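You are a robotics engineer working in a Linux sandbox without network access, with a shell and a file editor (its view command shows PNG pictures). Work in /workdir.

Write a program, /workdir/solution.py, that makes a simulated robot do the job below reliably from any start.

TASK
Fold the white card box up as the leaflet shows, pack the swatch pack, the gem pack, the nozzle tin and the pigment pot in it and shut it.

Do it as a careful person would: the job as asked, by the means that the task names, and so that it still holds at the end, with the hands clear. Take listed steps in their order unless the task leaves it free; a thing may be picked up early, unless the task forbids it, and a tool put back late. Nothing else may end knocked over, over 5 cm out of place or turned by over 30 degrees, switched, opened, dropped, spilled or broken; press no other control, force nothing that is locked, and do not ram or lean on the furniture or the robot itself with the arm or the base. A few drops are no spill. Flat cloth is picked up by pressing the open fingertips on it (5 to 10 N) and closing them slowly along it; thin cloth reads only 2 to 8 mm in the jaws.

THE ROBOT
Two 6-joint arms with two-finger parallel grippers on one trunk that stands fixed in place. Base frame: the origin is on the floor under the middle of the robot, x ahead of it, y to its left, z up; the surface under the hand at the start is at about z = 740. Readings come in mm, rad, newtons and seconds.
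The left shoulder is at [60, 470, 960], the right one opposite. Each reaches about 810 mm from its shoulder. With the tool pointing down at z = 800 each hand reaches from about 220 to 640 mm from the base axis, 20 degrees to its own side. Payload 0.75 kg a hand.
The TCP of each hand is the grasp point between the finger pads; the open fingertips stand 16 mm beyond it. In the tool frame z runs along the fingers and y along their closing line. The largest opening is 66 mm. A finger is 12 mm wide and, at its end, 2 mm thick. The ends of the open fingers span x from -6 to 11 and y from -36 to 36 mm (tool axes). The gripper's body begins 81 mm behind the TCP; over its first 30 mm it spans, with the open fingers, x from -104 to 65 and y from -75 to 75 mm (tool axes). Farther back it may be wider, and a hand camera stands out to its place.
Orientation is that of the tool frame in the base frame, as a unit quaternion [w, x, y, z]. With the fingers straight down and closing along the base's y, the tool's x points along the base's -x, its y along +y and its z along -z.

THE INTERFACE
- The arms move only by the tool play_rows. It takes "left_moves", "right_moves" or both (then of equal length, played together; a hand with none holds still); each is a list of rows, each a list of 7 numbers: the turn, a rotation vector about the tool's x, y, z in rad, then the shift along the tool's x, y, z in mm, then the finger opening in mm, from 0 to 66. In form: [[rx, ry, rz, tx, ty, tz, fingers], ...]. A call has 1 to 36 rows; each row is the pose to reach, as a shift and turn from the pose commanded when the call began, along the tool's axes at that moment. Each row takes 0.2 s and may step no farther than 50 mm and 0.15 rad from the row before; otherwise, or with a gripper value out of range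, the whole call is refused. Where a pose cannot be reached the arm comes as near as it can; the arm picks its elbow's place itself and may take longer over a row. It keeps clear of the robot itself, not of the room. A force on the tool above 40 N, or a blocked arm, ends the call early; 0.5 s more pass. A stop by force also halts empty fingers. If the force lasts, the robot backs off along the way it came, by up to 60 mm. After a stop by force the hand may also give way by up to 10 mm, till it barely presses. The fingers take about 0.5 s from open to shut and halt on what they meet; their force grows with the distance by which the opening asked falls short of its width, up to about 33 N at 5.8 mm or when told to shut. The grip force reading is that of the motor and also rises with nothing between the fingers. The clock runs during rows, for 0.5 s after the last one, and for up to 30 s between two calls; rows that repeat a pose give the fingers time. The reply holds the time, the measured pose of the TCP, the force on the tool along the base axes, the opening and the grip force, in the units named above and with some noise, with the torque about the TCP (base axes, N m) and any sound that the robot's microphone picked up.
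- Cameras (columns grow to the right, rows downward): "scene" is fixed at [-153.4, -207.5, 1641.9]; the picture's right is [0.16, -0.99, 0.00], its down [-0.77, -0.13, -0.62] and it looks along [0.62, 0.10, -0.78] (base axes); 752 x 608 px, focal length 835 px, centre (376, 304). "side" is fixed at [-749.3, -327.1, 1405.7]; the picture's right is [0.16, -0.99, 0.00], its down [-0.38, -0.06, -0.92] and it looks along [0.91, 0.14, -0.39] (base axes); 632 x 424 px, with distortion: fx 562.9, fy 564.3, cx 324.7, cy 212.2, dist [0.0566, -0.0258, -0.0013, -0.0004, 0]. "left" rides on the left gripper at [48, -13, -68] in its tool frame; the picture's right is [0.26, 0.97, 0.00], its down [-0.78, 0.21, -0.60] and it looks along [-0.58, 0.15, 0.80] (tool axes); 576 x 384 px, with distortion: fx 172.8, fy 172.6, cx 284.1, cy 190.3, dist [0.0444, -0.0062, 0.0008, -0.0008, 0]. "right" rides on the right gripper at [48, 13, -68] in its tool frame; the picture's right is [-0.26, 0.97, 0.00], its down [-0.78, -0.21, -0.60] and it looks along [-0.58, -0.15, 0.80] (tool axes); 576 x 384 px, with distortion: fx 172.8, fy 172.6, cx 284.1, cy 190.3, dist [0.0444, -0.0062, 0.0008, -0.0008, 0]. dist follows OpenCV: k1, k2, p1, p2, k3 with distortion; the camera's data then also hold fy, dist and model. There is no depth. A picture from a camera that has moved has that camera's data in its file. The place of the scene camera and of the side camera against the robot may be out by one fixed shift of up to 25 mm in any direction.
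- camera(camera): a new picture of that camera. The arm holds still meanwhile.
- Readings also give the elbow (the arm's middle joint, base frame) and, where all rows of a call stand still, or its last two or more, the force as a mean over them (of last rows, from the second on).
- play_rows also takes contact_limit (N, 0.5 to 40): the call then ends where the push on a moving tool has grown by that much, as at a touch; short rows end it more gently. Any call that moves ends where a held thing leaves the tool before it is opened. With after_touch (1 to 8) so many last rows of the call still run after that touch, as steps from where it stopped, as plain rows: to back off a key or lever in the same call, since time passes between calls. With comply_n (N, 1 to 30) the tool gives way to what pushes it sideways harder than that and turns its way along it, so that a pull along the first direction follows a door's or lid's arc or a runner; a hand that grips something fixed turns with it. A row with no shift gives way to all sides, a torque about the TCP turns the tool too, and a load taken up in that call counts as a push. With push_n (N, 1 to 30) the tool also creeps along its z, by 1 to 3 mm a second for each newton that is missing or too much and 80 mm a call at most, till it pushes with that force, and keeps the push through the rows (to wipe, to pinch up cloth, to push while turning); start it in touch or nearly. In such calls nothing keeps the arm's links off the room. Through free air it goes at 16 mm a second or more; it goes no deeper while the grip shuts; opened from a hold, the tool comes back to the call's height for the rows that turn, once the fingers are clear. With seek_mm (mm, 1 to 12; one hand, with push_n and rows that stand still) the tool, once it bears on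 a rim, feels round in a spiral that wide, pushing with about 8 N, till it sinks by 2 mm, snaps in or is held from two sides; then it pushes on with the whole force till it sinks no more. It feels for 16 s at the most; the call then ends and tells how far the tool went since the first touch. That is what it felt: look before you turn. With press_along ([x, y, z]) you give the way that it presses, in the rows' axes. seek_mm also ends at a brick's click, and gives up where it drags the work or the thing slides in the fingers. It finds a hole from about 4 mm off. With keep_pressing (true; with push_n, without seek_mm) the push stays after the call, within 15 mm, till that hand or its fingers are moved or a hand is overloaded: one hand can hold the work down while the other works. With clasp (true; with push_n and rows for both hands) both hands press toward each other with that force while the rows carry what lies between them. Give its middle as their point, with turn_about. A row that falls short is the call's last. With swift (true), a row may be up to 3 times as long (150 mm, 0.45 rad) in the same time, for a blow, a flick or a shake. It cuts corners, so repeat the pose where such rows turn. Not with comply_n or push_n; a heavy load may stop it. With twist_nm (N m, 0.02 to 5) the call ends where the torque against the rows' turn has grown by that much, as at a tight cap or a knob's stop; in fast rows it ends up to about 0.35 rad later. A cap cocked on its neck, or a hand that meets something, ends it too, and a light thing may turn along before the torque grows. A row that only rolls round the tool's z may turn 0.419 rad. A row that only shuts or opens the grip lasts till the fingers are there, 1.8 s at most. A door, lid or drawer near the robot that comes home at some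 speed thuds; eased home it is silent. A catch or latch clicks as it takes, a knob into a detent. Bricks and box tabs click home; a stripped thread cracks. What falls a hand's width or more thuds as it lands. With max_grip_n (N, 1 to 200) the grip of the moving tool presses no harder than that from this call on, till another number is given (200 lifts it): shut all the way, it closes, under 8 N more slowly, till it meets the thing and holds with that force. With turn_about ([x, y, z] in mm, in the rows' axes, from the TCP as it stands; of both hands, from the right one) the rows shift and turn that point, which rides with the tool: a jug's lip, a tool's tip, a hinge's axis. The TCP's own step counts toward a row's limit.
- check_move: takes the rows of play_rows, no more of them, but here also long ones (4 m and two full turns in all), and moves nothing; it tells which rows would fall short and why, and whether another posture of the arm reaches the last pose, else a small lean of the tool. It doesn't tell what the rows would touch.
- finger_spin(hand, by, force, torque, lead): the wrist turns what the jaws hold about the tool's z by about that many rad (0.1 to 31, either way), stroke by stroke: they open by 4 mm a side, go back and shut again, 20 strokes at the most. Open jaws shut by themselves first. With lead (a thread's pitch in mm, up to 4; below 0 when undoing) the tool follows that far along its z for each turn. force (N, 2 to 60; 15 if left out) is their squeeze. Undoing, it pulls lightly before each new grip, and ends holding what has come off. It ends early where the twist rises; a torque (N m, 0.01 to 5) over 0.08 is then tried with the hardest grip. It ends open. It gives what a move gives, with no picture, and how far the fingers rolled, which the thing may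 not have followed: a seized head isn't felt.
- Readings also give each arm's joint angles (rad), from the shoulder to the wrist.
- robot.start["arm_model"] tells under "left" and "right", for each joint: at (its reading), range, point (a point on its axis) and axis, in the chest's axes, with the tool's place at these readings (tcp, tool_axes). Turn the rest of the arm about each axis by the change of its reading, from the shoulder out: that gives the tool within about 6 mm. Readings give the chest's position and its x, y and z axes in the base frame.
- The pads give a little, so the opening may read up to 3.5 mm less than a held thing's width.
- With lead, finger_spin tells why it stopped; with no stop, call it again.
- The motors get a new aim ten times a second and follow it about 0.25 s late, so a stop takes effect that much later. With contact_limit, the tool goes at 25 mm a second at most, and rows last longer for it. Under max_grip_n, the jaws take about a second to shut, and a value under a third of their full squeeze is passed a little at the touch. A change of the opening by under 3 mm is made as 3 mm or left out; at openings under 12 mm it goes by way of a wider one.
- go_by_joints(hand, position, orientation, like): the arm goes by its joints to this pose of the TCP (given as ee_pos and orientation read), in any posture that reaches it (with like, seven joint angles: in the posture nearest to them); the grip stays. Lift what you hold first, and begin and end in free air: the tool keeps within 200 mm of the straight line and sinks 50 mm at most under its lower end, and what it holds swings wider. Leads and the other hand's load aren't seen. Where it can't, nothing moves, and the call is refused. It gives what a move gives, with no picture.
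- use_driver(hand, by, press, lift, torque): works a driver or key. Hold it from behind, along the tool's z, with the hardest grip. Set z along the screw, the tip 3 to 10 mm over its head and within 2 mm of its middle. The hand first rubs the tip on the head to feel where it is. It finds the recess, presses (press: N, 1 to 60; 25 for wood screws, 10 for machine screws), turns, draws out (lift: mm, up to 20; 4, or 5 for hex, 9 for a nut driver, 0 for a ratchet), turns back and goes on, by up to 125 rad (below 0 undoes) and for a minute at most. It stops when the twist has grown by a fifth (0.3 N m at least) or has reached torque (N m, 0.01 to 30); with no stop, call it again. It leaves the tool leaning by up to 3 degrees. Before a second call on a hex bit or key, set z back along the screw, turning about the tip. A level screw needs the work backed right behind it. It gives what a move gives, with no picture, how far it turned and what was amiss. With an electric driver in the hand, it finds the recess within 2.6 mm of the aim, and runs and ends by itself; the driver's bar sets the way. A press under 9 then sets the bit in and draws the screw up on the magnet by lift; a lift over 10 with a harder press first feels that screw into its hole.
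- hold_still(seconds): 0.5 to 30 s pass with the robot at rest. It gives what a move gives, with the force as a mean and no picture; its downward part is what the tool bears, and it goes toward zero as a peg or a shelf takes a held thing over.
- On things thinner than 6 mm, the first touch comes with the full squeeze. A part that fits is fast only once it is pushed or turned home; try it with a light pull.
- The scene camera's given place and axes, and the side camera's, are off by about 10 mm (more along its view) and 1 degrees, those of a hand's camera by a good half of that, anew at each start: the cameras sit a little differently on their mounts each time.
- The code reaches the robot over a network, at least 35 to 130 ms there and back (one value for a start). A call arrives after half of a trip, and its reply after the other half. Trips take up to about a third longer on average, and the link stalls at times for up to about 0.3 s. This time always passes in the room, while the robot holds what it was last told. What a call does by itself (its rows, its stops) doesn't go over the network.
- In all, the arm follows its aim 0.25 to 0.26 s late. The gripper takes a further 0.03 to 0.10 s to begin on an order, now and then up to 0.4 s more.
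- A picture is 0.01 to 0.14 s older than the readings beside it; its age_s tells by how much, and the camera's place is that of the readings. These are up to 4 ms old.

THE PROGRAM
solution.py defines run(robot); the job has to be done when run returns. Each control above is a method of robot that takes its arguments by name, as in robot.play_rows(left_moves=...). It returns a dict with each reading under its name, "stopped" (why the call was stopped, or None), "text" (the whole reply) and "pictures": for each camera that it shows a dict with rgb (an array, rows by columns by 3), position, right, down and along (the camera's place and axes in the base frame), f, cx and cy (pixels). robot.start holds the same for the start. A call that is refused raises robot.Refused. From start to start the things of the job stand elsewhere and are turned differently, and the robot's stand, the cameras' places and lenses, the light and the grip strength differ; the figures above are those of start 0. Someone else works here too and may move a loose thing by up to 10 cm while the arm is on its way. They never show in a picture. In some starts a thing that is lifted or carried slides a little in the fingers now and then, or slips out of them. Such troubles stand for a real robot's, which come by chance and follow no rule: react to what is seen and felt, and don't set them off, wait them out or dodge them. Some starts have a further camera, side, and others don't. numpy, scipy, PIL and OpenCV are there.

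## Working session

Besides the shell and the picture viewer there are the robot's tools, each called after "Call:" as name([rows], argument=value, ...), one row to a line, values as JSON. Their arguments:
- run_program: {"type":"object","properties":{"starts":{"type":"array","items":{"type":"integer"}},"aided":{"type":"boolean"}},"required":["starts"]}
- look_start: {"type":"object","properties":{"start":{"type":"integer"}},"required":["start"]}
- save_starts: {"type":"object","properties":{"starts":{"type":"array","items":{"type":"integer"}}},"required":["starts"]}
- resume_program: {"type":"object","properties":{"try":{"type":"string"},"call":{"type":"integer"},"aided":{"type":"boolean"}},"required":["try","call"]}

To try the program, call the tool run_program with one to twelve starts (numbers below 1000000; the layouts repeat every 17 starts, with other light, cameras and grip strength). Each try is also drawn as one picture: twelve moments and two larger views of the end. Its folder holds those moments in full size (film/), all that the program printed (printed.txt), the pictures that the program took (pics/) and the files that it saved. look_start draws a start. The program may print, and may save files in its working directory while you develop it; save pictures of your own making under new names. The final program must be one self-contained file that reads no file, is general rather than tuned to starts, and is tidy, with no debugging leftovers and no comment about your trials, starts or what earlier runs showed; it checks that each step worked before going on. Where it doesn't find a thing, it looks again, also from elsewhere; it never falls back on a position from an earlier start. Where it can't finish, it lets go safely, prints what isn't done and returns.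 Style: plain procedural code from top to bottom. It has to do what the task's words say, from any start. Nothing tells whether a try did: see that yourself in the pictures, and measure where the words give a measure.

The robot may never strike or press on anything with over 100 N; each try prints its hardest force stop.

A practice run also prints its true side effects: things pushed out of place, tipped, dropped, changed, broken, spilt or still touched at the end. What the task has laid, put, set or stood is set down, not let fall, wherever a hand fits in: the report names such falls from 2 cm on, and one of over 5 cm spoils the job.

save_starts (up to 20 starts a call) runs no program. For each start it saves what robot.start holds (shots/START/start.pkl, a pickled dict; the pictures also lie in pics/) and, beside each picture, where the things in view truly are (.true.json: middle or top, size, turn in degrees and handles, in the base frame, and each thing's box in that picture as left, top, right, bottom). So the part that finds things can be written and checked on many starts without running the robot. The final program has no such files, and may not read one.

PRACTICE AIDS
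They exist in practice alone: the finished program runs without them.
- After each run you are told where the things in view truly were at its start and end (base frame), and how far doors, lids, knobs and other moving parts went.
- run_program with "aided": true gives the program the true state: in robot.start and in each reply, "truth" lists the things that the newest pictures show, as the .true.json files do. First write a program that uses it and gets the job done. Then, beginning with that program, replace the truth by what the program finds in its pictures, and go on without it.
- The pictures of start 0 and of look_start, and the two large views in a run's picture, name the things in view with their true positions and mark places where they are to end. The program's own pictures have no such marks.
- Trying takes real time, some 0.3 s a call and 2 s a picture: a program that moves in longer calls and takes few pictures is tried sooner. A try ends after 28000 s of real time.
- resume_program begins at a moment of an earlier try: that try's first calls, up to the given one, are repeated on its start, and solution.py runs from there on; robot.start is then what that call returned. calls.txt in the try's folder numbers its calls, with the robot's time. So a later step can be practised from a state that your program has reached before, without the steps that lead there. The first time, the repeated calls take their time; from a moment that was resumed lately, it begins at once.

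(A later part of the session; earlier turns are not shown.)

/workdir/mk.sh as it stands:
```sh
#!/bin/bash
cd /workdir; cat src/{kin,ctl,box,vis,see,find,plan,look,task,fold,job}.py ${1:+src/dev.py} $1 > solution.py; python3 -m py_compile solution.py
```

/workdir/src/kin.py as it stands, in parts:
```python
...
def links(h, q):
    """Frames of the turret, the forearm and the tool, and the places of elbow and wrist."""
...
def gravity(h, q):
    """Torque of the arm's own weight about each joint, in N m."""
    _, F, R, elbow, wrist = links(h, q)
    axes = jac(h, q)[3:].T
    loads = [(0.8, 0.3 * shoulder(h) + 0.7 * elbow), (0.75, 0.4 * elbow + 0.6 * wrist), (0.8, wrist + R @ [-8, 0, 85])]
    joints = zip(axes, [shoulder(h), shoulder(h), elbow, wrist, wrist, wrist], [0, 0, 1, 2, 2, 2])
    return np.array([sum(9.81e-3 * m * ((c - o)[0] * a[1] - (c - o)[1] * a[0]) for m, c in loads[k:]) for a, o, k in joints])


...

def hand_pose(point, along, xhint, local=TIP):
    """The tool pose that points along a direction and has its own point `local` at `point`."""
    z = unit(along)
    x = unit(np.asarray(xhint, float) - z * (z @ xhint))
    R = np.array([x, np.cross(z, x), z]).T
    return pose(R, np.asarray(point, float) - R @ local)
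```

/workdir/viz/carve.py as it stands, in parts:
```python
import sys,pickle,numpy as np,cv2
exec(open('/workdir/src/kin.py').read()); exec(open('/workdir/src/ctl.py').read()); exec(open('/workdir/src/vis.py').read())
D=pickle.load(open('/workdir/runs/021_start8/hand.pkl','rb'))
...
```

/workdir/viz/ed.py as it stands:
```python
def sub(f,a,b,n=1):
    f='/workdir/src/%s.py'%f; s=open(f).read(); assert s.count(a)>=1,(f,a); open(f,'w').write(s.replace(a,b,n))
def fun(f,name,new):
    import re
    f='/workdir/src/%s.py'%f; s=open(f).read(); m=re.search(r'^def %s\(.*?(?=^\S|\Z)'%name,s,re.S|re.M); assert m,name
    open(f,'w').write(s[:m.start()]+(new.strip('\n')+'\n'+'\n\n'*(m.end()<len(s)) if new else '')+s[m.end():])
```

```bash
cd /workdir; cat src/fold.py src/job.py
```

```text
# ---------------------------------------------------------------- folding

TILTS = (-40, -30, -20, -10, 0, 10, 20, 30, 40)
FRONT = ('front wall', 'wall top', 'inner wall')
SIDES = ('right side', 'left side')
WINGS = ('right lid wing', 'left lid wing')
EARS = ('right front ear', 'left front ear', 'right back ear', 'left back ear')
SHUT = {'back wall': 88.0, 'lid': 92.0, 'lid flap': 87.0}
PIN = 22
ROLL = {21: (-11, 99, 55, 66), 45: (-26, 88, 50, 59), 68: (-34, 73, 37, 53), 88: (-33, 59, 26, 46), 100: (-28, 49, 15, 38),
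        115: (-27, 40, 8, 36), 130: (-25, 30, 4, 32), 150: (-18, 20, 0, 23), 170: (-11, 14, 0, 14)}


def pinned(F, way, pin, roll, width):
    """The tool pose with the inner fingertip on the card, `pin` mm inside of a crease, and the hand rolled inward."""
    tilt, flip, w = way
    return F @ on_tip(stance(tilt, -roll, flip), [-pin, w, CARD / 2 - 1], -flip * width / 2)


def plan_pin(name, rows, tilts):
    """A posture for rows of (pin, roll, opening) at a crease."""
    F, rim, options = crease_frame(name), PANELS[name].rim, []
    span = rim[rim[:, 0] > PANELS[name].length - 4, 1].max()
    for way in product(tilts, (1, -1), span * np.linspace(-0.8, 0.8, 7)):
        poses = [shift(UP) @ pinned(F, way, *row) for row in rows]
        widths = [row[2] for row in rows[:1] + rows]
        options += [option(h, [shift(70 * UP) @ poses[0]] + poses, widths, abs(way[0]) / 40 + abs(way[2]) / span / 4, way=way) for h in SIDE]
    level = [n for n in family([name]) if n == name or S.ang[n] < 45]
    return best(options, np.concatenate([raised_dots(without=level), room_dots()]), 'fold the ' + name)


def pin_down(name, rows, tilts, force=PIN):
    """Press the inner fingertip down by a crease; gives the hand and its pose for any (pin, roll, opening)."""
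    o = fitted(lambda: plan_pin(name, rows, tilts))
    F = crease_frame(name)
    park(OTHER[o.hand])
    press(o, force)
    return o.hand, lambda *row: pinned(F, o.way, *row)


def nip_up(name, passes, top=46):
    """Raise a panel with one hand: one fingertip pins the crease, the other finger nips the edge, and the hand rolls."""
    length, flat = PANELS[name].length, S.ang[name] < 12
    wide = min(length + 12, 66)
    h, at = pin_down(name, [(6, -3, wide), (3, top / 2, length), (3, top, length - 12)], (-12, -6, 0, 6, 12), 1 if flat else PIN)
    if flat:
        move(h, at(8, -3, length + 5), 2, length + 5, max_grip_n=200)
        lean(h, -PIN * UP)
    for again in range(passes):
        move(h, at(3, 0 if again else -3, length * np.cos(np.radians(S.ang[name]))), 4, 0, max_grip_n=11)
        lean(h, -PIN * UP)
        if flat and not again:
            move(h, at(3, 1, length), 0.5)
        width = S.reading[h + '_grip_width']
        move(h, [at(3, top * k / 3, max(width - 2, 10)) for k in (1, 2, 3)], 5)
        wait(2)
        if flat and not again and S.reading[h + '_grip_width'] < length / 2:
            raise Trouble('the jaws have lost the edge of the ' + name)
        S.ang[name] = 0.55 * (S.ang[name] + top)
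        S.arm[h].push = -12 * UP
        move(h, [at(3, top * 2 / 3, (width + wide) / 2), at(3, top / 3, wide), at(3, 0, wide)], 7, [(width + wide) / 2, wide, wide])
    lift_off(h)


def lay_over(name, top):
    """Pin the card well inside of a raised panel and close the jaws, which lays the panel over toward the angle `top`."""
    length = PANELS[name].length
    pin = min(60 - length * np.cos(np.radians(S.ang[name])), length + 5)
    roll = np.interp(top, [90, 130], [6, 26 + 9 * (pin < 40)])
    r = np.radians(roll)
    a = min(np.radians(top), np.pi / 2 + r + np.arcsin(min(pin * np.cos(r) / length, 1)))
    end = (1.5 + pin * np.sin(a) - 1.5 * np.cos(a)) / np.sin(a - r)
    rows = [(pin, 0, 66), (pin, roll / 2, max(59, end)), (pin, roll, max(47, end)), (pin, roll, (max(47, end) + end) / 2), (pin, roll, end)]
    h, at = pin_down(name, rows, TILTS)
    move(h, [at(*row) for row in rows[1:]], 3, [row[2] - 1.5 for row in rows[1:]], max_grip_n=200 if top > 100 else 7)
    wait(3)
    lean(h, -8 * UP)
    move(h, [at(*row) for row in rows[-2::-1]], 5, [row[2] for row in rows[-2::-1]])
    S.ang[name] = max(0.58 * np.degrees(a), S.ang[name])
    lift_off(h)


def stand_up(name, least, top):
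    """Work a panel till it stays at the angle `least` or more, laying it over a little farther each time."""
    tops = iter(range(top, 360, 5))

    def work():
        if S.ang[name] < 53:
            nip_up(name, 3 if S.ang[name] < 20 else 2 if S.ang[name] < 38 else 1)
        else:
            lay_over(name, next(tops))
    persist(lambda: S.ang[name] >= least, work, {name: (0, 102)}, 'the %s does not stay up' % name, 11)


def plan_held(names, options, shapes, what):
    """How one hand may take panels through a row of shapes while the other holds the base down."""
    swept = [raised_dots(a) for a in shapes]
    workers = ranked(options, [np.concatenate([raised_dots(a, without=names), room_dots()]) for a in shapes], swept)
    spots = BASE_SPOTS * bool(workers)
    around = np.unique(np.concatenate(swept + [room_dots()]).round(), axis=0)
    return best_pair(workers, ranked(holds(spots, (60, 26), frames(S.B, S.ang)[names[0]][:3, 3]), around), what)


def hold_for(worker, holder):
    """Put the holding hand down on the base and bring the working hand to its start."""
    park(worker.hand)
    press(holder, 21)
    travel(worker.hand, worker.T[0], worker.width[0])
    arrive(worker, 3)
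    return worker.hand, worker


def plan_ear(name):
    F = crease_frame(name)
    out, inward = F[:3, 0], unit(F[:3, 2] * [1, 1, 0])
    G = pose(np.array([-inward, np.cross(UP, -inward), UP]).T, apply(F, [0, -27 * np.sign(F[2, 1]), 0]) + 7 * UP)
    sense = np.sign(out @ G[:3, 1])
    steps = np.r_[S.ang[name], S.ang[name], np.linspace(S.ang[name], 164, 9)]
    a = np.radians(steps)
    clear = np.r_[40, 22, 3 + 5 * np.abs(np.sin(a[2:]))]
    ahead, inside = 42 * np.cos(a) + clear * np.sin(a), 42 * np.sin(a) - clear * np.cos(a)
    path = list(zip(-inside, sense * ahead, np.r_[70, np.zeros(len(steps) - 1)], np.interp(steps, [90, 160], [0, -12])))
    options = [option(h, [G @ pose(stance(-sense * tilt, slant + more, flip), p) @ shift(-TIP - [0, flip * 23, 0]) for *p, more in path],
                      46, abs(tilt - 25) / 40 + abs(slant - 5) / 30)
               for h, tilt, slant, flip in product(SIDE, (15, 20, 25, 30, 35), (0, 5, 10), (1, -1))]
    return plan_held([name, PANELS[name].parent], options, [{name: a} for a in steps], 'fold the ' + name)


def fold_ear(name):
    """Swing an ear in with the pad of one finger, low down so that the side wall stays upright."""
    h, o = hold_for(*fitted(lambda: plan_ear(name)))
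    move(h, o.T[1:], 5)
    wait(3)
    move(h, o.T[9:4:-1], 8)
    S.ang[name] = 85
    S.ang[PANELS[name].parent] = min(S.ang[PANELS[name].parent], 80)
    lift_off(h)
    lift_off(OTHER[h])


def sweeps(F, rows, places, tilts=TILTS):
    """Ways to take a fingertip along rows of (x, z, slant, opening, finger: 1 outer, -1 inner) in the frame of a crease."""
    return [option(h, [F @ on_tip(stance(tilt, slant, flip), [x, w, z], finger * flip * wide / 2) for x, z, slant, wide, finger in rows],
                   [r[3] for r in rows], abs(tilt) / 60 + abs(w) / 150) for h, tilt, flip, w in product(SIDE, tilts, (1, -1), places)]


def on_inner_wall(angles, r, gap):
    """The spot `r` mm along the inner wall and `gap` mm off its outer face, as (x, z) in the frame of the front wall's crease."""
    return apply(inv(crease_frame('front wall')) @ frames(S.B, {**S.ang, **dict(zip(FRONT, angles))})['inner wall'], [r, 0, -CARD / 2 - gap])[[0, 2]]


def plan_front():
    now = tuple(S.ang[n] for n in FRONT)
    shapes = [np.maximum(a, now) for a in [now] * 3 + [(7, 2, 16), (15, 5, 19), (26, 8, 22), (38, 9, 24), (55, 10, 27), (72, 11, 31), (90, 12, 35)]]
    edges = [on_inner_wall(a, 50.6, -CARD / 2) for a in shapes]
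    rows = [(edges[0][0] + 10, z, 12, 66) for z in (70, 1.5)] + [(x - 4, max(z - 13, 1.5), 12, 66) for x, z in edges[2:7]]
    rows += [(*on_inner_wall(a, 36, 0), slant, wide) for a, slant, wide in zip(shapes[7:], (16, 21, 26), (52, 40, 32))]
    options = sweeps(crease_frame('front wall'), [r + (1,) for r in rows], (-10, 0, 10))
    return plan_held(FRONT, options, [dict(zip(FRONT, a)) for a in shapes], 'raise the front wall')


def raise_front():
    """Crease the inner wall, get a finger under its edge and push the front upright with it."""
    if S.ang['front wall'] + S.ang['inner wall'] < 10:
        S.ang.update(zip(FRONT, (0.0, 0.0, 0.0)))
        nip_up('inner wall', 1, 32)
        look()
        S.ang['inner wall'] = 12.0
    h, o = hold_for(*fitted(plan_front))
    move(h, o.T[1:], 4, o.width[1:])
    wait(3)
    move(h, [o.T[8], o.T[7], shift(35 * S.B[:3, 0]) @ o.T[7]], 10, 66)
    S.ang.update(zip(FRONT, (45, 1, 22)))
    lift_off(h, 50)
    lift_off(OTHER[h])


def front_stands():
    """Whether the front is high enough for the jaws to come down behind the inner wall."""
    return on_inner_wall([S.ang[n] for n in FRONT], 41, 24)[1] > 48


def roll_rows():
    """The inner fingertip's way for the inner wall's bends in ROLL; the outer one keeps the front upright, and raises it if it is creased already."""
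    now, top, inner = [S.ang[n] for n in FRONT]
    if top + inner > 70:
        spots = [apply(pitch(a), [38, 0, -3])[[0, 2]] + [-38, 54] for a in np.linspace(min(now, 50), 86, 4)]
        lead = [(x, z, 55, 66) for x, z in [spots[0] + [35, 55], spots[0] + [35, 0]] + spots]
    else:
        spots = [on_inner_wall((a, top, inner), 41, gap) for a, gap in ((now, 24), (now, 3), ((2 * now + 86) / 3, 0), ((now + 2 * 86) / 3, 0))]
        lead = [(x, z, slant, wide) for (x, z), slant, wide in zip([spots[0] + [0, 55]] + spots, (40, 40, 42, 50, 55), (56, 56, 58, 64, 66))]
    return lead + [row for a, row in ROLL.items() if a > min(top + inner - 10, 60)]


def plan_lock():
    """One hand's roll and pinch of the front, the other's hold on the base meanwhile, and its press on the wall's top."""
    F = crease_frame('front wall')
    around = np.concatenate([raised_dots(without=FRONT + EARS[:2]), room_dots()])
    rolls = ranked(sweeps(F, [r + (-1,) for r in roll_rows()], (-35, -20, 20, 35), (-30, -20, -10, 10, 20, 30)), around)
    presses = []
    for w, way, tilt, roll in product((-62, -48, 48, 62), range(0, 360, 20), (10, 20, 30, 40), (0, 90, 180, 270)):
        R = rz(np.radians(way)) @ stance(tilt, 0, 1) @ rz(np.radians(roll))
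        if abs(R[0, 0]) > 0.75 and (roll % 180 or R[0, 0] * R[2, 0] > 0):
            T = S.B @ on_tip(R, [72, w, 58.5])
            presses += [option(h, [T @ shift(-40 * UP), T], 0, tilt / 60) for h in SIDE]
    ends = [option(o.hand, o.T[-1:], 10, score=o.score, whole=o) for o in rolls]
    end, push = best_pair(ends, ranked(presses, room_dots()), 'lock the front wall', 3, (0, 1))
    holders = ranked(holds(BASE_SPOTS, (60, 26), F[:3, 3]), np.concatenate([raised_dots(dict(zip(FRONT, (85, 15, 80)))), room_dots()]))
    return end.whole, best_pair([end.whole], holders, 'roll the front wall')[1], push


def lock_front():
    """Roll the inner wall down over the ears, pinch it to the front wall and press on the wall's top till the tabs click."""
    roll, holder, push = fitted(plan_lock)
    h, g = roll.hand, push.hand
    park(h)
    press(holder, 21)
    travel(h, roll.T[0], roll.width[0])
    move(h, roll.T[1], 15)
    settle(h)
    for part, force, below in ((slice(2, -6), 0, 75), (slice(-6, -4), 6, 59), (slice(-4, -2), 10, 56.5), (slice(-2, None), 10, 54)):
        S.arm[h].push = -force * UP
        move(h, roll.T[part], 4, roll.width[part])
        if apply(inv(S.B) @ where(h), TIP)[2] > below:
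            raise Trouble('the inner wall does not go down past the ears')
    set_grip(h, 0)
    wait(3)
    lean(h, -min(17, 31 - 0.65 * miss(h)[2]) * UP)
    for _ in range(30):
        wait(2)
        if S.reading[h + '_grip_width'] < 12:
            break
    else:
        raise Trouble('the inner wall does not fold flat')
    push.T = shift(max(apply(inv(S.B) @ where(h), TIP)[0] - 73, 0) * S.B[:3, 0]) @ push.T
    lean(h, -7 * UP)
    S.ang.update(zip(FRONT, (90, 58, 121)))
    lift_off(g)
    travel(g, push.T[0], 0)
    arrive(push)
    for force, aside in ((25, 0), (29, 0), (30, -2), (30, 2)):
        if S.clicks < 2:
            set_grip(h, 0)
            if aside:
                lift_off(g, 8)
            move(g, shift(aside * S.B[:3, 0] - UP) @ push.T[1], 2.5)
            lean(g, -force * UP)
        for eased in ((7.2, 200), (11, 200), (0, 7)):
            if S.clicks < 2:
                set_grip(h, *eased)
                wait(2)
    lift_off(g, 8)
    move(g, push.T[0], 16)
    park(g)
    lean(h, 0 * UP)
    set_grip(h, 30)
    lift_off(h)
    if S.clicks < 2:
        S.ang.update(zip(FRONT, (55, 33, 68)))
        raise Trouble('the tabs did not click')


def press_wall():
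    """Press the top of the locked front wall level, with the fingertips' edge across it."""
    poses = [(S.B @ pose(R, [70, v, 56.5] - R @ TIP), abs(slant) / 60 + abs(v) / 150) for v, slant, flip in product((0, -40, 40), TILTS, (1, -1))
             for R in [rz(np.pi / 2) @ stance(0, slant, flip)]]
    options = [option(h, [shift(60 * UP) @ T, T], 0, cost) for h in SIDE for T, cost in poses]
    o = best(options, np.concatenate([raised_dots(without=FRONT + EARS[:2]), room_dots()]), 'press the front wall down')
    park(OTHER[o.hand])
    press(o, 29)
    wait(3)
    lift_off(o.hand)


def lid_shape(total):
    back = min(0.62 * total, 90)
    return {'back wall': back, 'lid': total - back}


def plan_raise():
    totals, options = [0, 0, 12, 25, 40, 55, 67, 78], []
    shapes = [lid_shape(t) for t in totals]
    for h, (wing, s), along, flip in product(SIDE, zip(WINGS, (1, -1)), (-15, 0), (1, -1)):
        spots = [apply(frames(S.B, {**S.ang, **a})[wing], [24, s * along, 0]) for a in shapes]
        turns = [S.B[:3, :3] @ ry(np.radians(max(0.3 * t, t - 48))) @ rz(s * np.pi / 2) @ stance(0, -3, flip) for t in totals]
        poses = [pose(R, p - R @ TIP) for R, p in zip(turns, spots)]
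        options.append(option(h, [shift(60 * UP) @ poses[0]] + poses[1:], [30, 30] + [3] * 6))
    return plan_held(('base',) + WINGS, options, shapes, 'raise the lid')


def raise_lid():
    """Take the lid by a wing and lift it, so that it stays well off the table."""
    h, o = hold_for(*fitted(lambda: (plan_shut(22, 0), plan_raise()))[1])
    move(h, o.T[1], 3)
    set_grip(h, 0)
    move(h, o.T[2:], 8)
    wait(3)
    move(h, o.T[[6, 5, 4]], 10)
    set_grip(h, 30)
    move(h, o.T[4] @ shift(-60 * UP), 12)
    S.ang.update({'back wall': 22, 'lid': 0.1})
    lift_off(OTHER[h])


def astride(slope, bend, on_lid, on_flap):
    """Place, tilt and opening that put one fingertip on the lid and the other on its flap (box frame), so far from their corner."""
    F = frames(np.eye(4), {**S.ang, 'back wall': 90, 'lid': 90 - slope, 'lid flap': bend})
    a, b = apply(F['lid'], [PANELS['lid'].length - on_lid, 0, -1.5]), apply(F['lid flap'], [on_flap, 0, -1.5])
    tilt, width = max(np.arctan2(a[2] - b[2], b[0] - a[0]), 0.22), np.linalg.norm(b - a)
    return b - width / 2 * ry(tilt)[:, 0], np.degrees(tilt), width


def plan_push(back, lid):
    """Ways to push the lid over from these angles, and then to back the box; a lid that is creased already is pushed by its hinge."""
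    if lid > 36:
        path = [({'back wall': a}, 10, gap) for a, gap in zip([back] * 3 + list(np.linspace(back, 90, 6)), (45, 45, 20, 6, 0, 0, 0, 0, 0))]
    else:
        path = [(lid_shape(total) if total > back + lid else {'back wall': back}, r, gap) for total, r, gap in
                ((0, 170, 34), (0, 170, 34), (0, 125, 34), (55, 120, 6), (75, 110, 0), (95, 75, 0), (115, 55, 0), (130, 55, 0), (143, 55, 0))]
    spots = [apply(frames(S.B, {**S.ang, **shape})['lid'], [r, 0, -1.5 - gap]) for shape, r, gap in path]
    spots = [spots[0] + 100 * UP] + spots[1:] + list(apply(S.B, [(-80, 0, 95), (-98, 0, 68), (-92, 0, 43), (-81.6, 0, 43)]))
    shapes, options = [shape for shape, _, _ in path + path[-1:] * 4], []
    for h, tilt, flip in product(SIDE, (45, 55), (1, -1)):
        turns = [S.B[:3, :3] @ ry(-np.radians(tilt if k < 5 else 55)) @ rz(np.pi / 2) @ stance(0, 0, flip) for k in range(len(spots))]
        options.append(option(h, [pose(R, p - R @ TIP) for R, p in zip(turns, spots)], [0] * 10 + [25, 50, 50]))
    return ranked(options, [np.concatenate([raised_dots(a, without=('lid', 'lid flap', 'back wall')), room_dots()]) for a in shapes],
                  [raised_dots(a) for a in shapes])


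def plan_shut(back, lid):
    """One hand's push on the lid, the other's hold on the front wall meanwhile, and its tuck of the flap (the last pose lets the flap go)."""
    def on_lid(slope, tilt, width):
        rear = apply(frames(np.eye(4), {**S.ang, 'back wall': 90, 'lid': 90 - slope})['lid'], [125, 0, -1.5])
        return rear + width / 2 * ry(np.radians(tilt))[:, 0], tilt, width
    holders, tucks, rest = [], [], np.clip(S.ang['lid flap'], 55, 85)
    for h, way, flip in product(SIDE, (-20, 0, 20), (1, -1)):
        T = S.B @ on_tip(rz(np.radians(way)) @ stance(0, 40, flip), [70.5, 0, 56.5])
        holders.append(option(h, [shift(50 * UP) @ T, T], 0, abs(way) / 40))
    push, hold = best_pair(plan_push(back, lid), ranked(holders, room_dots()), 'shut the lid')
    rows = [astride(*r) for r in ((44, rest, 18, 32), (32, rest, 18, 32), (31, 90, 18, 32), (28, 108, 18, 31), (19, 108, 18, 30), (13.5, 106, 18, 26))]
    rows += [on_lid(*r) for r in ((13, 30, 36), (12, 16, 48), (6, 10, 48), (0, 10, 48), (32, 6, 66))]
    for flip, tilt in product((1, -1), (-15, 0, 15)):
        poses = [S.B @ pose(stance(tilt, t, flip), p - stance(tilt, t, flip) @ TIP) for p, t, _ in rows]
        tucks.append(option(hold.hand, [poses[0] @ shift(-40 * UP)] + poses, [r[2] for r in rows[:1] + rows], abs(tilt) / 20))
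    return push, hold, best_pair(ranked(tucks, room_dots()), [option(push.hand, push.T[8:9], 0, score=0)], 'tuck the flap')[0]


def tuck_flap(tuck):
    """Bend the flap in and lower the lid; jaws that stay too wide are on the flap's edge, and take it anew."""
    g, h, ahead = tuck.hand, OTHER[tuck.hand], S.B[:3, 0]
    for _ in range(3):
        for k, force in enumerate((3, 5, 5, 5, 2, 0, 0, 0), 3):
            S.arm[h].push, S.arm[g].push = force * ahead, -force * ahead
            play({h: [S.arm[h].aim]})
            move(g, tuck.T[k], 3, tuck.width[k])
            if k < 7 and S.reading[g + '_grip_width'] > tuck.width[k] + 6:
                break
        else:
            return
        S.arm[h].push, S.arm[g].push = np.zeros(3), np.zeros(3)
        play({h: [S.arm[h].aim]})
        set_grip(g, 60)
        move(g, tuck.T[-1], 4, tuck.width[-1])
        move(g, tuck.T[2], 3, tuck.width[2])
    raise Trouble('the flap does not go in')


def shut_lid():
    """One hand pushes the lid over and then backs the box; the other holds the front wall, then tucks the flap in and presses the lid home."""
    push, hold, tuck = fitted(lambda: plan_shut(S.ang['back wall'], S.ang['lid']))
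    h, g, ahead = push.hand, hold.hand, S.B[:3, 0]
    park(h)
    press(hold, 29)
    wait(2)
    lean(g, -23 * UP)
    travel(h, push.T[0], 0)
    move(h, push.T[1:6], 10)
    move(h, push.T[6:9], 6)
    lean(h, -5 * UP * (S.ang['lid'] > 36))
    S.ang.update({'back wall': 55, 'lid': 30})
    S.arm[g].push = np.zeros(3)
    move(g, [shift(8 * UP) @ hold.T[1], shift(45 * ahead + 25 * UP) @ hold.T[1], shift(45 * ahead) @ tuck.T[0], tuck.T[0]], 14, [0, 0, 50, tuck.width[0]])
    settle(g)
    move(g, tuck.T[1:3], 4, tuck.width[1:3])
    S.arm[h].push = np.zeros(3)
    move(h, push.T[9:12], 10, push.width[9:12])
    move(h, push.T[12], 3)
    tuck_flap(tuck)
    wait(4)
    S.ang.update(SHUT)
    move(h, push.T[[11, 10]], 10)
    lift_off(g, 90)
    lift_off(h)


def press_lid():
    """Press the tucked lid down by its front edge, feeling its height, till it lies flush with the walls."""
    spots = [(48, v, PANELS['back wall'].length + CARD) for v in (0, -20, 20)]
    o = fitted(lambda: best(holds(spots, [0]), room_dots(), 'press the lid down'))
    h, flush = o.hand, o.T[1][2, 3]
    park(OTHER[h])
    travel(h, o.T[0], 0)
    arrive(o, 35)
    for _ in range(10):
        over = where(h)[2, 3] - flush
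        if over > 0 and aimed(h)[2, 3] > flush - 22:
            move(h, shift(-min(over + 1.5, 14) * UP) @ aimed(h), 2.5)
    wait(3)
    if where(h)[2, 3] > flush + 3:
        raise Trouble('the lid does not go all the way down')
    S.ang.update(SHUT)
    lift_off(h, 90)

# ---------------------------------------------------------------- the job

def find_everything():
    for h in SIDE:
        anchor(h, PARK)
    for aside in (0.0, 0.12, -0.12):
        try:
            survey(aside)
            break
        except Trouble as trouble:
            print('Looking again:', trouble)
    else:
        raise Trouble('the cameras do not show the flat box')
    for name in ITEMS:
        if name not in S.items:
            seek_item(name)


def centre_blank():
    """Slide the blank between the arms and finish the calibration there."""
    def calibrate_here():
        S.views = [v for v in S.views if v.place == 0]
        S.places = [S.places[0], place_of(S.B)]
        sight_in(4)
        S.pics = []
    places = standing_places()
    if not places:
        raise Trouble('there is no room to fold the box')
    slide(places[0], 12)
    persist(lambda: not S.pics, calibrate_here, None, 'the arms cannot be calibrated', 3)


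def fold_sides():
    for name in SIDES:
        stand_up(name, 80, 155)


def fold_ears():
    for name in EARS:
        persist(lambda: S.ang[name] > 72, lambda: fold_ear(name), {name: (-30, 130), PANELS[name].parent: (50, 100)}, 'the %s does not stay in' % name)


def fold_front():
    shapes = [dict(zip(FRONT, a)) for a in ((0, 0, 12), (28, 3, 40), (48, 3, 22), (48, 4, 48), (52, 35, 62), (88, 55, 118))]
    S.clicks = 0
    for _ in range(6):
        persist(front_stands, raise_front, {}, 'the front wall does not stay up', 5, shapes[:4])
        for name in SIDES:
            persist(lambda: S.ang[name] > 77, lambda: lay_over(name, 93), {name: (50, 100)}, 'the %s does not stay up' % name, 5, [{}, {'front wall': 20}])
        if front_stands():
            attempt(lock_front)
            if S.clicks >= 2:
                S.ang.update({**dict(zip(FRONT, (89.5, 86, 93))), **dict.fromkeys(SIDES + EARS[:2], 89.0)})
                S.fast = set(FRONT + SIDES + EARS[:2])
                return look()
            look(None, shapes[1:])
    raise Stuck('the front wall does not lock')


def fold_lid():
    for name in WINGS:
        stand_up(name, 85, 162)
    stand_up('lid flap', 56, 105)
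    persist(lambda: S.ang['back wall'] + S.ang['lid'] > 14, raise_lid, {'back wall': (0, 60)}, 'the lid does not stay up')
    attempt(press_wall)


def pack_items():
    for name in ITEMS:
        persist(lambda: name in S.packed, lambda: pack(name), None, 'the %s is not in the box' % name, 6)


def shut_box():
    sprung = [{'back wall': a, 'lid': b, 'lid flap': S.ang['lid flap']} for a, b in ((25, 2), (45, 20), (55, 45), (72, 55), (86, 70))]
    for _ in range(6):
        tucked = S.ang['back wall'] + S.ang['lid'] > 164
        flush = attempt(press_lid if tucked else shut_lid) and tucked
        look(None, sprung + [SHUT], (25, 40))
        if flush and S.ang['back wall'] + S.ang['lid'] > 170:
            return
    raise Stuck('the lid does not stay shut')


STEPS = [('find the box and the items', find_everything), ('bring the box within reach', centre_blank), ('fold up the sides', fold_sides),
         ('fold in the ears', fold_ears), ('fold and lock the front wall', fold_front), ('fold the wings, the flap and the lid', fold_lid),
         ('pack the four items', pack_items), ('shut the box', shut_box)]


def run(robot):
    begin(robot)
    for k, (_, step) in enumerate(STEPS):
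        try:
            step()
        except (Stuck, Trouble, robot.Refused) as trouble:
            let_go()
            print('Stopped: %s. Not done: %s.' % (trouble, '; '.join(what for what, _ in STEPS[k:])))
            return
    for h in SIDE:
        park(h)
    print('The box is folded, packed and shut.')
```

```bash
cd /workdir; grep -ln "hand_pose" src/*.py viz/*.py; python3 - <<'E'
exec(open('viz/ed.py').read())
s=open('src/kin.py').read()
i=s.index('\n\ndef hand_pose')
s=s[:i]+'\n'
s=s.replace("    _, F, R, elbow, wrist = links(h, q)\n    axes = jac","    _, _, R, elbow, wrist = links(h, q)\n    axes = jac")
open('src/kin.py','w').write(s.rstrip('\n')+'\n\n')
E
./mk.sh; sed -n 140,156p solution.py; cat src/look.py src/find.py
```

```text
src/kin.py


def read_q(r, h):
    """Joint angles of a reading, sharpened by the finer reading of the tool's place."""
    q = np.delete(np.array(r[h + '_joint angles'], float), 2)
    J = jac(h, q)[:3]
    return q + J.T @ np.linalg.solve(J @ J.T + 1e4 * np.eye(3), np.array(r[h + '_ee_pos']) - fk(h, q)[:3, 3])


# ---------------------------------------------------------------- moving the arms

SAG = np.array([0, 3.5, 1.4, 17.0, 25.0, 0]) * 1e-3
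BAND = np.array([3.5, 2.0, 4.0, 3.0, 3.5, 3.5]) * 1e-3
BAND_LOAD = np.array([0, 2.4, 1.3, 0, 0, 0]) * 1e-3
RUN_UP = np.array([8, 24, 12, 10, 10, 10]) * 1e-3
GIVE = np.array([4.0, 4.5, 2.5, 15.0, 10.0, 0]) * 1e-6
S = SimpleNamespace()

# ---------------------------------------------------------------- looking

OVERVIEW = np.array([[0.8, -0.2, 1.75, 0, 1.85, 0.8], [0.8, -0.05, 1.6, 0, 1.5, 0.8], [0.65, 0.15, 1.35, 0, 1.25, 0.55]])


def overview(aside=0.0):
    """Pictures of the whole table from high above it."""
    pics = []
    for h in SIDE:
        park(OTHER[h])
        for q in OVERVIEW:
            travel(h, q + aside * np.array([1, 0, 0, -1, 0, 4]), 66)
            pics.append(take(h))
    return pics


def sight_in(count):
    """Calibrate both arms on the flat blank, with views from postures as unlike as may be."""
    options, fits = viewpoints(box_dots()[::3], (15, 30, 45)), []
    for h in SIDE:
        own = [o for o in options if o.hand == h][:250]
        park(OTHER[h])
        for k in range(count if own else 0):
            used = [v.q for v in S.views + fits if v.hand == h] + [PARK]
            o = max(own, key=lambda o: min(np.linalg.norm((o.q - q)[3:] * [1, 1.5, 0.7]) for q in used) - 0.8 * o.score)
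            travel(h, o.q, (66, 30)[k % 2])
            S.pics.append(take(h))
            fits.append(see_flat(S.pics[-1], S.B))
        S.mounts[h] = fit_mount(h, [p for p in S.pics if p['cam'] == h])
    taken = len(S.views) + len(fits)
    if (keep_views(fits) < 2.5).sum() < 0.7 * taken:
        raise Trouble('the views of the flat box do not agree')


def survey(aside):
    """Find the blank, the table, the leaflet and the items, and calibrate the arms."""
    S.pics = overview(aside)
    S.lens, S.mounts = {}, {}
    for h in SIDE:
        own = [p for p in S.pics if p['cam'] == h]
        S.mounts[h] = fit_mount(h, own)
        S.arm[h].mount = MOUNT[h] @ dpose(S.mounts[h][0])
        fingers = np.max([p['open'] for p in own], 0) * (np.arange(len(own[0]['open'])) < own[0]['cy'] + 25)[:, None]
        S.lens[h] = {**own[0], 'open': cv2.erode(fingers, np.ones((15, 15)), borderValue=0)}
    find_blank(S.pics)
    map_room(S.pics)
    sight_in(3)
    map_room(S.pics)
    note_items(S.pics, ITEMS)


def note_items(pics, names):
    """Take over the places of those of the items named that the pictures show beside the box and not far from where they lay."""
    box = cKDTree(box_dots()[:, :2])
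    for name in names:
        for T in find_item(name, pics):
            gone = np.linalg.norm((T - S.items.get(name, T))[:2, 3])
            if box.query(T[:2, 3])[0] > 14 and gone < 135:
                if gone > 25:
                    S.former[name] = S.items[name]
                S.items[name] = T
                break


def seek_item(name):
    for aside in (0.0, 0.15, -0.15):
        found = find_item(name, overview(aside))
        if found:
            S.items[name] = found[0]
            return
    raise Trouble('the %s is not to be seen' % name)


def sure(fit, ranges):
    return fit.share > 0.6 and max(fit.sd[:2]) < 1.5 and all(sum(fit.agree[n] for n in family([name])) >= 12 for name in ranges)


def look(ranges=None, shapes=({},), tilts=(12, 25, 40), twice=False):
    """See where the box stands and how its creases are bent: about as in one of the shapes, those in `ranges` anywhere between two angles."""
    def likeliest(poses):
        fits = [see_box(pics, B, {**S.ang, **shape}, ranges) for B in poses for shape in shapes]
        return max(fits, key=lambda fit: support(pics, fit.B, fit.angles, list(PANELS)))
    ranges, pics = ranges or {}, []
    options = viewpoints(np.concatenate([box_dots()[::5]] + [box_dots([n]) for n in ranges]), tilts, shapes)
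    for count in (1, 2, 3):
        if options:
            o = min(options, key=lambda o: o.score + 0.12 * np.abs(o.q - S.arm[o.hand].aim).sum())
            park(OTHER[o.hand])
            travel(o.hand, o.q, 66)
            pics.append(take(o.hand))
            options = [p for p in options if np.linalg.norm(p.eye - o.eye) > 110]
            if count > bool(twice or ranges or shapes[1:]) or not options:
                fit = likeliest([S.B])
                if sure(fit, ranges):
                    break
    if pics and fit.share < 0.6:
        fit = likeliest([S.B] + search_near(pics))
    if not pics or fit.share < 0.5:
        pics += overview()
        fit = likeliest([S.B] + search_near(pics) + [B for B in search_box(pics, 8) if B[:3, 0] @ S.B[:3, 0] > 0.5])
        if fit.share < 0.4:
            raise Trouble('the box is not to be seen')
    moved = fit.B @ inv(S.B)
    S.items.update({name: moved @ S.items[name] for name in S.packed})
    S.B, S.ang = fit.B, fit.angles
    note_items(pics, [name for name in ITEMS if name not in S.packed])
    return pics


def check_box(h):
    """Make sure from close by that the box still stands where it was seen."""
    if not S.trusted:
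        pic = take(h)
        e = edges_seen(pic, camera_pose(pic), frames(S.B, S.ang), list(PANELS), 9)
        if e.found.sum() < 0.35 * len(e.found) - 10:
            S.trusted = True
            raise Trouble('the box is not where it was')

# ---------------------------------------------------------------- finding things on the table

CELL = 8.0
GRID = np.stack(np.meshgrid(np.arange(-100, 1000, CELL), np.arange(-850, 750, CELL), [741.0], indexing='ij'), -1)[:, :, 0]
COMPASS = np.array([[np.cos(a), np.sin(a)] for a in np.radians(np.arange(0, 360, 15))])
SQUARE = np.array([[1, 1], [-1, 1], [-1, -1], [1, -1.0]])


def prism(outline, *heights):
    return np.array([[x, y, z] for z in heights for x, y in outline])


ITEMS = {'swatch pack': block_dots([-36, -19, 0], [36, 19, 20], 10), 'gem pack': block_dots([-30, -20, 0], [30, 20, 20], 10),
         'nozzle tin': prism(COMPASS * 23.5, 0, 20), 'pigment pot': prism(COMPASS * 18.5, 0, 22)}
PATCHES = [('swatch pack', ITEMS['swatch pack'], lambda r, g, b: (g < 0.73 * r) & (b < 0.44 * r) & (r > 70)),
           ('swatch pack', ITEMS['swatch pack'], lambda r, g, b: (r - g > 0.49 * (r - b)) & (g < 0.92 * r) & (g > 0.93 * b) & (r > 70)),
           ('gem pack', ITEMS['gem pack'], lambda r, g, b: (g > 1.05 * r) & (g > 1.2 * b) & (g > 30)),
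           ('gem pack', ITEMS['gem pack'], lambda r, g, b: (g > 1.07 * r) & (g > 1.07 * b) & (g > 30)),
           ('nozzle tin', prism(COMPASS * 23, 20), lambda r, g, b: (r - b < 0.08 * (r + g + b)) & (abs(2 * g - r - b) < 0.25 * g) & (g > 65)),
           ('nozzle tin', prism(SQUARE * [18.5, 5.5], 20), lambda r, g, b: (b > 1.2 * r) & (g > r) & (b > 1.08 * g) & (b > 50)),
           ('pigment pot', ITEMS['pigment pot'], lambda r, g, b: (b > 1.15 * g) & (r > 1.1 * g) & (b > 40))]


def from_above(pic, mask):
    return np.nan_to_num(pixels(mask.astype(np.float32), project(pic, camera_pose(pic), GRID)))


def wood_and_white(pics):
    """For each cell of the table's plane, in how many pictures it looks like wood and in how many like white card."""
    wood = sum(from_above(p, (p['warm'] > 0.085) & (p['light'] > 60) & (p['open'] > 0)) for p in pics)
    return wood, sum(from_above(p, (np.abs(p['warm']) < 0.065) & (p['light'] > 105) & (p['open'] > 0)) for p in pics)


def cells(polygons, corner=GRID[0, 0], shape=GRID.shape[:2], grow=0):
    """A mask of the cells that lie in or near any of the polygons."""
    mask = np.zeros(shape, np.float32)
    for P in polygons:
        cv2.fillConvexPoly(mask, cv2.convexHull(np.round(16 * (P[:, 1::-1] - corner[1::-1]) / CELL).astype(np.int32)), 1.0, shift=4)
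    return cv2.dilate(mask, np.ones((2 * grow + 1,) * 2))


def shadows(B, angles):
    return [apply(F, PANELS[n].rim) for n, F in frames(B, angles).items()]


def match(evidence, template, count):
    """The distinct poses at which a square template covers the most evidence."""
    n, found, poses = len(template), [], []
    for heading in range(0, 360, 3):
        turned = cv2.warpAffine(template, cv2.getRotationMatrix2D((n // 2, n // 2), heading, 1), (n, n))
        score = cv2.filter2D(evidence.astype(np.float32), -1, turned, borderType=cv2.BORDER_CONSTANT)
        peaks = np.argwhere((score == cv2.dilate(score, np.ones((15, 15)))) & (score > 0.5 * score.max()))
        found += [(-score[i, j], *GRID[i, j, :2], np.radians(heading), S.B[2, 3]) for i, j in peaks[:20]]
    for x in sorted(found):
        if len(poses) < count and all(np.abs(box_pose(x[1:]) - B)[:2].max(0) @ [200, 0, 0, 1] > 80 for B in poses):
            poses.append(box_pose(x[1:]))
    return poses


def search_box(pics, count):
    """Rough poses that the box may have: white within its outline and wood around it."""
    inside, wider = [cells(shadows(np.eye(4), S.ang), np.full(2, -45 * CELL), (91, 91), grow) for grow in (0, 4)]
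    wood, white = wood_and_white(pics)
    return match((white - wood) / np.maximum(white + wood, 1), inside / inside.sum() - 1.3 * (wider - inside) / (wider - inside).sum(), count)


def search_near(pics):
    """Rough poses that a box which has shifted may have: of those at which little of it falls on wood, the best supported."""
    steps = product(range(-120, 121, 10), range(-120, 121, 10), np.radians(range(-24, 25, 4)), [0])
    poses = np.array([box_pose(place_of(S.B) + step) for step in steps])
    P = carry(poses, np.concatenate([apply(F, PANELS[n].face) for n, F in frames(np.eye(4), S.ang).items()]))
    amiss = [np.maximum((p['warm'] > 0.085) * p['open'], 0.1 * (1 - p['open'])) for p in pics]
    cost = sum(np.nan_to_num(pixels(plane, project(p, camera_pose(p), P)), nan=0.1).sum(1) for p, plane in zip(pics, amiss))
    return sorted(poses[np.argsort(cost)[:250]], key=lambda B: -support(pics[:3], B, S.ang, list(PANELS), 8))[:3]


def map_room(pics):
    """The table's edges, the walls that may stand along its far ones, and the leaflet, a board that leans back from its foot."""
    wood, white = wood_and_white(pics)
    box = cells(shadows(S.B, S.ang), grow=2) > 0
    bare = cv2.morphologyEx((wood > np.maximum(white, 0.9)).astype(np.uint8), cv2.MORPH_OPEN, np.ones((3, 3))) > 0
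    _, parts = cv2.connectedComponents((bare | box).astype(np.uint8))
    top = (bare & (parts == parts[box][0])).astype(np.uint8)
    rim = GRID[top > cv2.erode(top, np.ones((3, 3)))]
    sides = [np.array([rz(a + k * np.pi / 2)[:, 0] for k in range(4)]) for a in np.radians(np.arange(0, 90, 1))]
    normals = max(sides, key=lambda N: np.exp((rim @ N.T - np.percentile(rim @ N.T, 99, axis=0)).clip(None, 0) / 12).sum())
    S.table = np.c_[normals, -np.percentile(rim @ normals.T, 97, axis=0)]
    S.walls = np.array([e - [0, 0, 0, 30] for e in S.table if max(e @ np.r_[shoulder(h), 1] for h in SIDE) < -90]).reshape(-1, 4)
    template = np.zeros((71, 71), np.float32)
    template[30:43, 3:68] = -1
    template[35:43, 9:62] = 1
    poses = match((on_table(GRID) > 12) * (wood < 0.5) * (white > 0.9) * ~box, template, 12)
    L = max(poses, key=lambda L: unit(L[:3, 3] - S.B[:3, 3]) @ L[:3, 0] > 0.3)
    board = [(d, w, max(1.42 * d, 0)) for d in np.arange(-6, 190, 13) for w in np.arange(-220, 221, 22)]
    S.leaflet = apply(L, board + [(d, w, z) for d in range(60, 181, 30) for w in (-220, 220) for z in range(0, int(1.4 * d), 30)])


def on_table(P):
    """How far within the table's edges points lie."""
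    return -(P @ S.table[:, :3].T + S.table[:, 3]).max(-1)


def fit_patch(pic, patch, shape):
    """The pose of a shape on the table that covers a patch of a picture, and its doubt in mm (None where it does not fit)."""
    C, spots = camera_pose(pic), np.argwhere(patch)[:, ::-1] + 0.5
    extent = (spots @ COMPASS.T).max(0) + 0.3
    size = np.mean(extent + np.roll(extent, 12))
    start = GRID.reshape(-1, 3)[np.linalg.norm(project(pic, C, GRID + 15 * UP) - spots.mean(0), axis=-1).argmin()]

    def miss(x):
        return (project(pic, C, apply(box_pose([*x[:3], S.B[2, 3]]), shape)) @ COMPASS.T).max(0) + x[3] - extent
    fits = [solve(miss, x, x, [100, 100, 0.5, 3], 1.0, 6) for x in [np.r_[start[:2], a, 0] for a in (0, 0.8, 1.6, 2.4)]]
    x, _, r = min(fits, key=lambda fit: np.abs(fit[2]).mean())
    if np.abs(np.sort(r)[:18]).mean() < 0.4 + 0.016 * size and r.max() < 2 + 0.2 * size and abs(x[3]) < 1.3 + 0.035 * size and on_table(np.r_[x[:2], 0]) > -20:
        return (np.abs(r).mean() + 0.3 * abs(x[3]) + 0.5) * np.linalg.norm(start - C[:3, 3]) / pic['f'], box_pose([*x[:3], S.B[2, 3]])


def find_item(name, pics, floor=0.0):
    """The poses at which the pictures show an item that lies `floor` mm above the table, the surest first."""
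    found = []
    for pic in pics:
        clear = np.maximum(pic['open'], pic['colour'].std(2) > 0.15 * pic['colour'].mean(2))
        for shape, colour in [p[1:] for p in PATCHES if p[0] == name]:
            mask = cv2.morphologyEx(colour(*np.moveaxis(pic['colour'], 2, 0)).astype(np.uint8), cv2.MORPH_CLOSE, np.ones((3, 3)))
            count, parts, stats, _ = cv2.connectedComponentsWithStats(mask)
            whole = [k for k in range(1, count) if 25 < stats[k, 4] < 30000 and clear[parts == k].mean() > 0.8]
            found += [fit_patch(pic, parts == k, shape + floor * UP) for k in sorted(whole, key=lambda k: -stats[k, 4])[:6]]
    return [shift(floor * UP) @ B for _, B in sorted(filter(None, found), key=lambda f: f[0])]


def find_blank(pics):
    """Find the flat blank in the pictures and keep those that show it as views for the calibration."""
    tried = []
    for B in search_box(pics, 6):
        fits = [see_flat(pic, B) for pic in pics]
        tried.append((sum(max(f.agree - 0.55 * f.count, 0) for f in fits), B, fits))
        if sum(f.agree > max(0.75 * f.count, 250) for f in fits) > 1:
            break
    score, S.B, fits = max(tried, key=lambda t: t[0])
    if score < 40:
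        raise Trouble('the flat box is not to be seen')
    S.places, S.views = [place_of(S.B)], []
    keep_views(fits)


def keep_views(fits):
    for f in fits:
        f.place = len(S.places) - 1
        S.views += [f] * bool(f.agree > max(70, 0.55 * f.count))
    return calibrate()
```

Call:
run_program(starts=[23])

```text
start 23: the program ran to its end; ended at 41 s after 43 calls; force stops 0; side effects: none; picture: runs/081_start23/film.png
truly, at the start (base frame, mm): white card box middle [344.0, -154.0, 741.0], turned -157.0 degrees; swatch pack middle [240.0, 208.0, 750.0], turned 7.0 degrees; white card box inside top [344.0, -156.0, 743.0], turned -157.0 degrees; gem pack middle [465.0, 202.0, 750.0], turned 71.0 degrees; nozzle tin middle [315.0, 293.0, 750.0], turned 91.0 degrees; pigment pot middle [350.0, 156.0, 751.0], turned 134.0 degrees; white card box front wall middle [304.0, -59.0, 741.0], turned to -0.0 degrees (shut 90.0, open 0.0); white card box wall top middle [292.0, -31.0, 741.0], turned to -0.0 degrees (shut 90.0, open 0.0); white card box left front ear middle [409.0, -16.0, 741.0], turned to -0.0 degrees (shut 90.0, open 0.0); white card box inner wall middle [281.0, -4.0, 741.0], turned to -0.0 degrees (shut 90.0, open 0.0); white card box left side middle [448.0, -111.0, 741.0], turned to -0.0 degrees (shut 90.0, open 0.0); white card box right front ear middle [200.0, -103.0, 741.0], turned to -0.0 degrees (shut 90.0, open 0.0); white card box right side middle [239.0, -197.0, 741.0], turned to -0.0 degrees (shut 90.0, open 0.0); white card box back wall middle [383.0, -249.0, 741.0], turned to -0.0 degrees (shut 90.0, open 0.0); white card box left back ear middle [487.0, -205.0, 741.0], turned to 0.0 degrees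 (shut 90.0, open 0.0); white card box right back ear middle [279.0, -292.0, 741.0], turned to 0.0 degrees (shut 90.0, open 0.0)
truly, at the end (base frame, mm): white card box middle [344.0, -154.0, 741.0], turned -157.0 degrees; swatch pack middle [240.0, 208.0, 750.0], turned 7.0 degrees; white card box inside top [344.0, -156.0, 743.0], turned -157.0 degrees; gem pack middle [465.0, 202.0, 750.0], turned 71.0 degrees; nozzle tin middle [315.0, 293.0, 750.0], turned 91.0 degrees; pigment pot middle [350.0, 156.0, 751.0], turned 134.0 degrees; white card box left back ear middle [487.0, -205.0, 741.0], turned to 0.0 degrees (shut 90.0, open 0.0); white card box back wall middle [383.0, -249.0, 741.0], turned to -0.0 degrees (shut 90.0, open 0.0); white card box left side middle [448.0, -111.0, 741.0], turned to -0.0 degrees (shut 90.0, open 0.0); white card box left lid wing middle [516.0, -304.0, 741.0], turned to 0.0 degrees (shut 90.0, open 0.0); white card box lid middle [421.0, -340.0, 741.0], turned to 0.0 degrees (shut 90.0, open 0.0); box leaflet middle [699.0, -79.0, 873.0], turned -96.0 degrees; white card box right back ear middle [279.0, -292.0, 741.0], turned to 0.0 degrees (shut 90.0, open 0.0); white card box left front ear middle [409.0, -16.0, 741.0], turned to -0.0 degrees (shut 90.0, open 0.0); white card box lid flap middle [457.0, -426.0, 741.0], turned to 0.0 degrees (shut 90.0, open 0.0); white card box right lid wing middle [328.0, -382.0, 741.0], turned to 0.0 degrees (shut 90.0, open 0.0)
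truly, parts that move: white card box front wall turns from 90 (shut) to 0 (open) degrees: -0 at the start, -0 to -0 on the way, -0 at the end; white card box wall top turns from 90 (shut) to 0 (open) degrees: -0 at the start, -0 to -0 on the way, -0 at the end; white card box left front ear turns from 90 (shut) to 0 (open) degrees: -0 at the start, -0 to -0 on the way, -0 at the end; white card box inner wall turns from 90 (shut) to 0 (open) degrees: -0 at the start, -0 to -0 on the way, -0 at the end; white card box left side turns from 90 (shut) to 0 (open) degrees: -0 at the start, -0 to -0 on the way, -0 at the end; white card box right front ear turns from 90 (shut) to 0 (open) degrees: -0 at the start, -0 to -0 on the way, -0 at the end; white card box right side turns from 90 (shut) to 0 (open) degrees: -0 at the start, -0 to -0 on the way, -0 at the end; white card box back wall turns from 90 (shut) to 0 (open) degrees: -0 at the start, -0 to -0 on the way, -0 at the end
Looking again: the left camera does not show its fingers
Looking again: the left camera does not show its fingers
Looking again: the left camera does not show its fingers
Stopped: the cameras do not show the flat box. Not done: find the box and the items; bring the box within reach; fold up the sides; fold in the ears; fold and lock the front wall; fold the wings, the flap and the lid; pack the four items; shut the box.
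```

```bash
cd /workdir; cp solution.py old/solution_082.py; rm -rf old/src14; cp -r src old/src14
```

```text
(no output)
```

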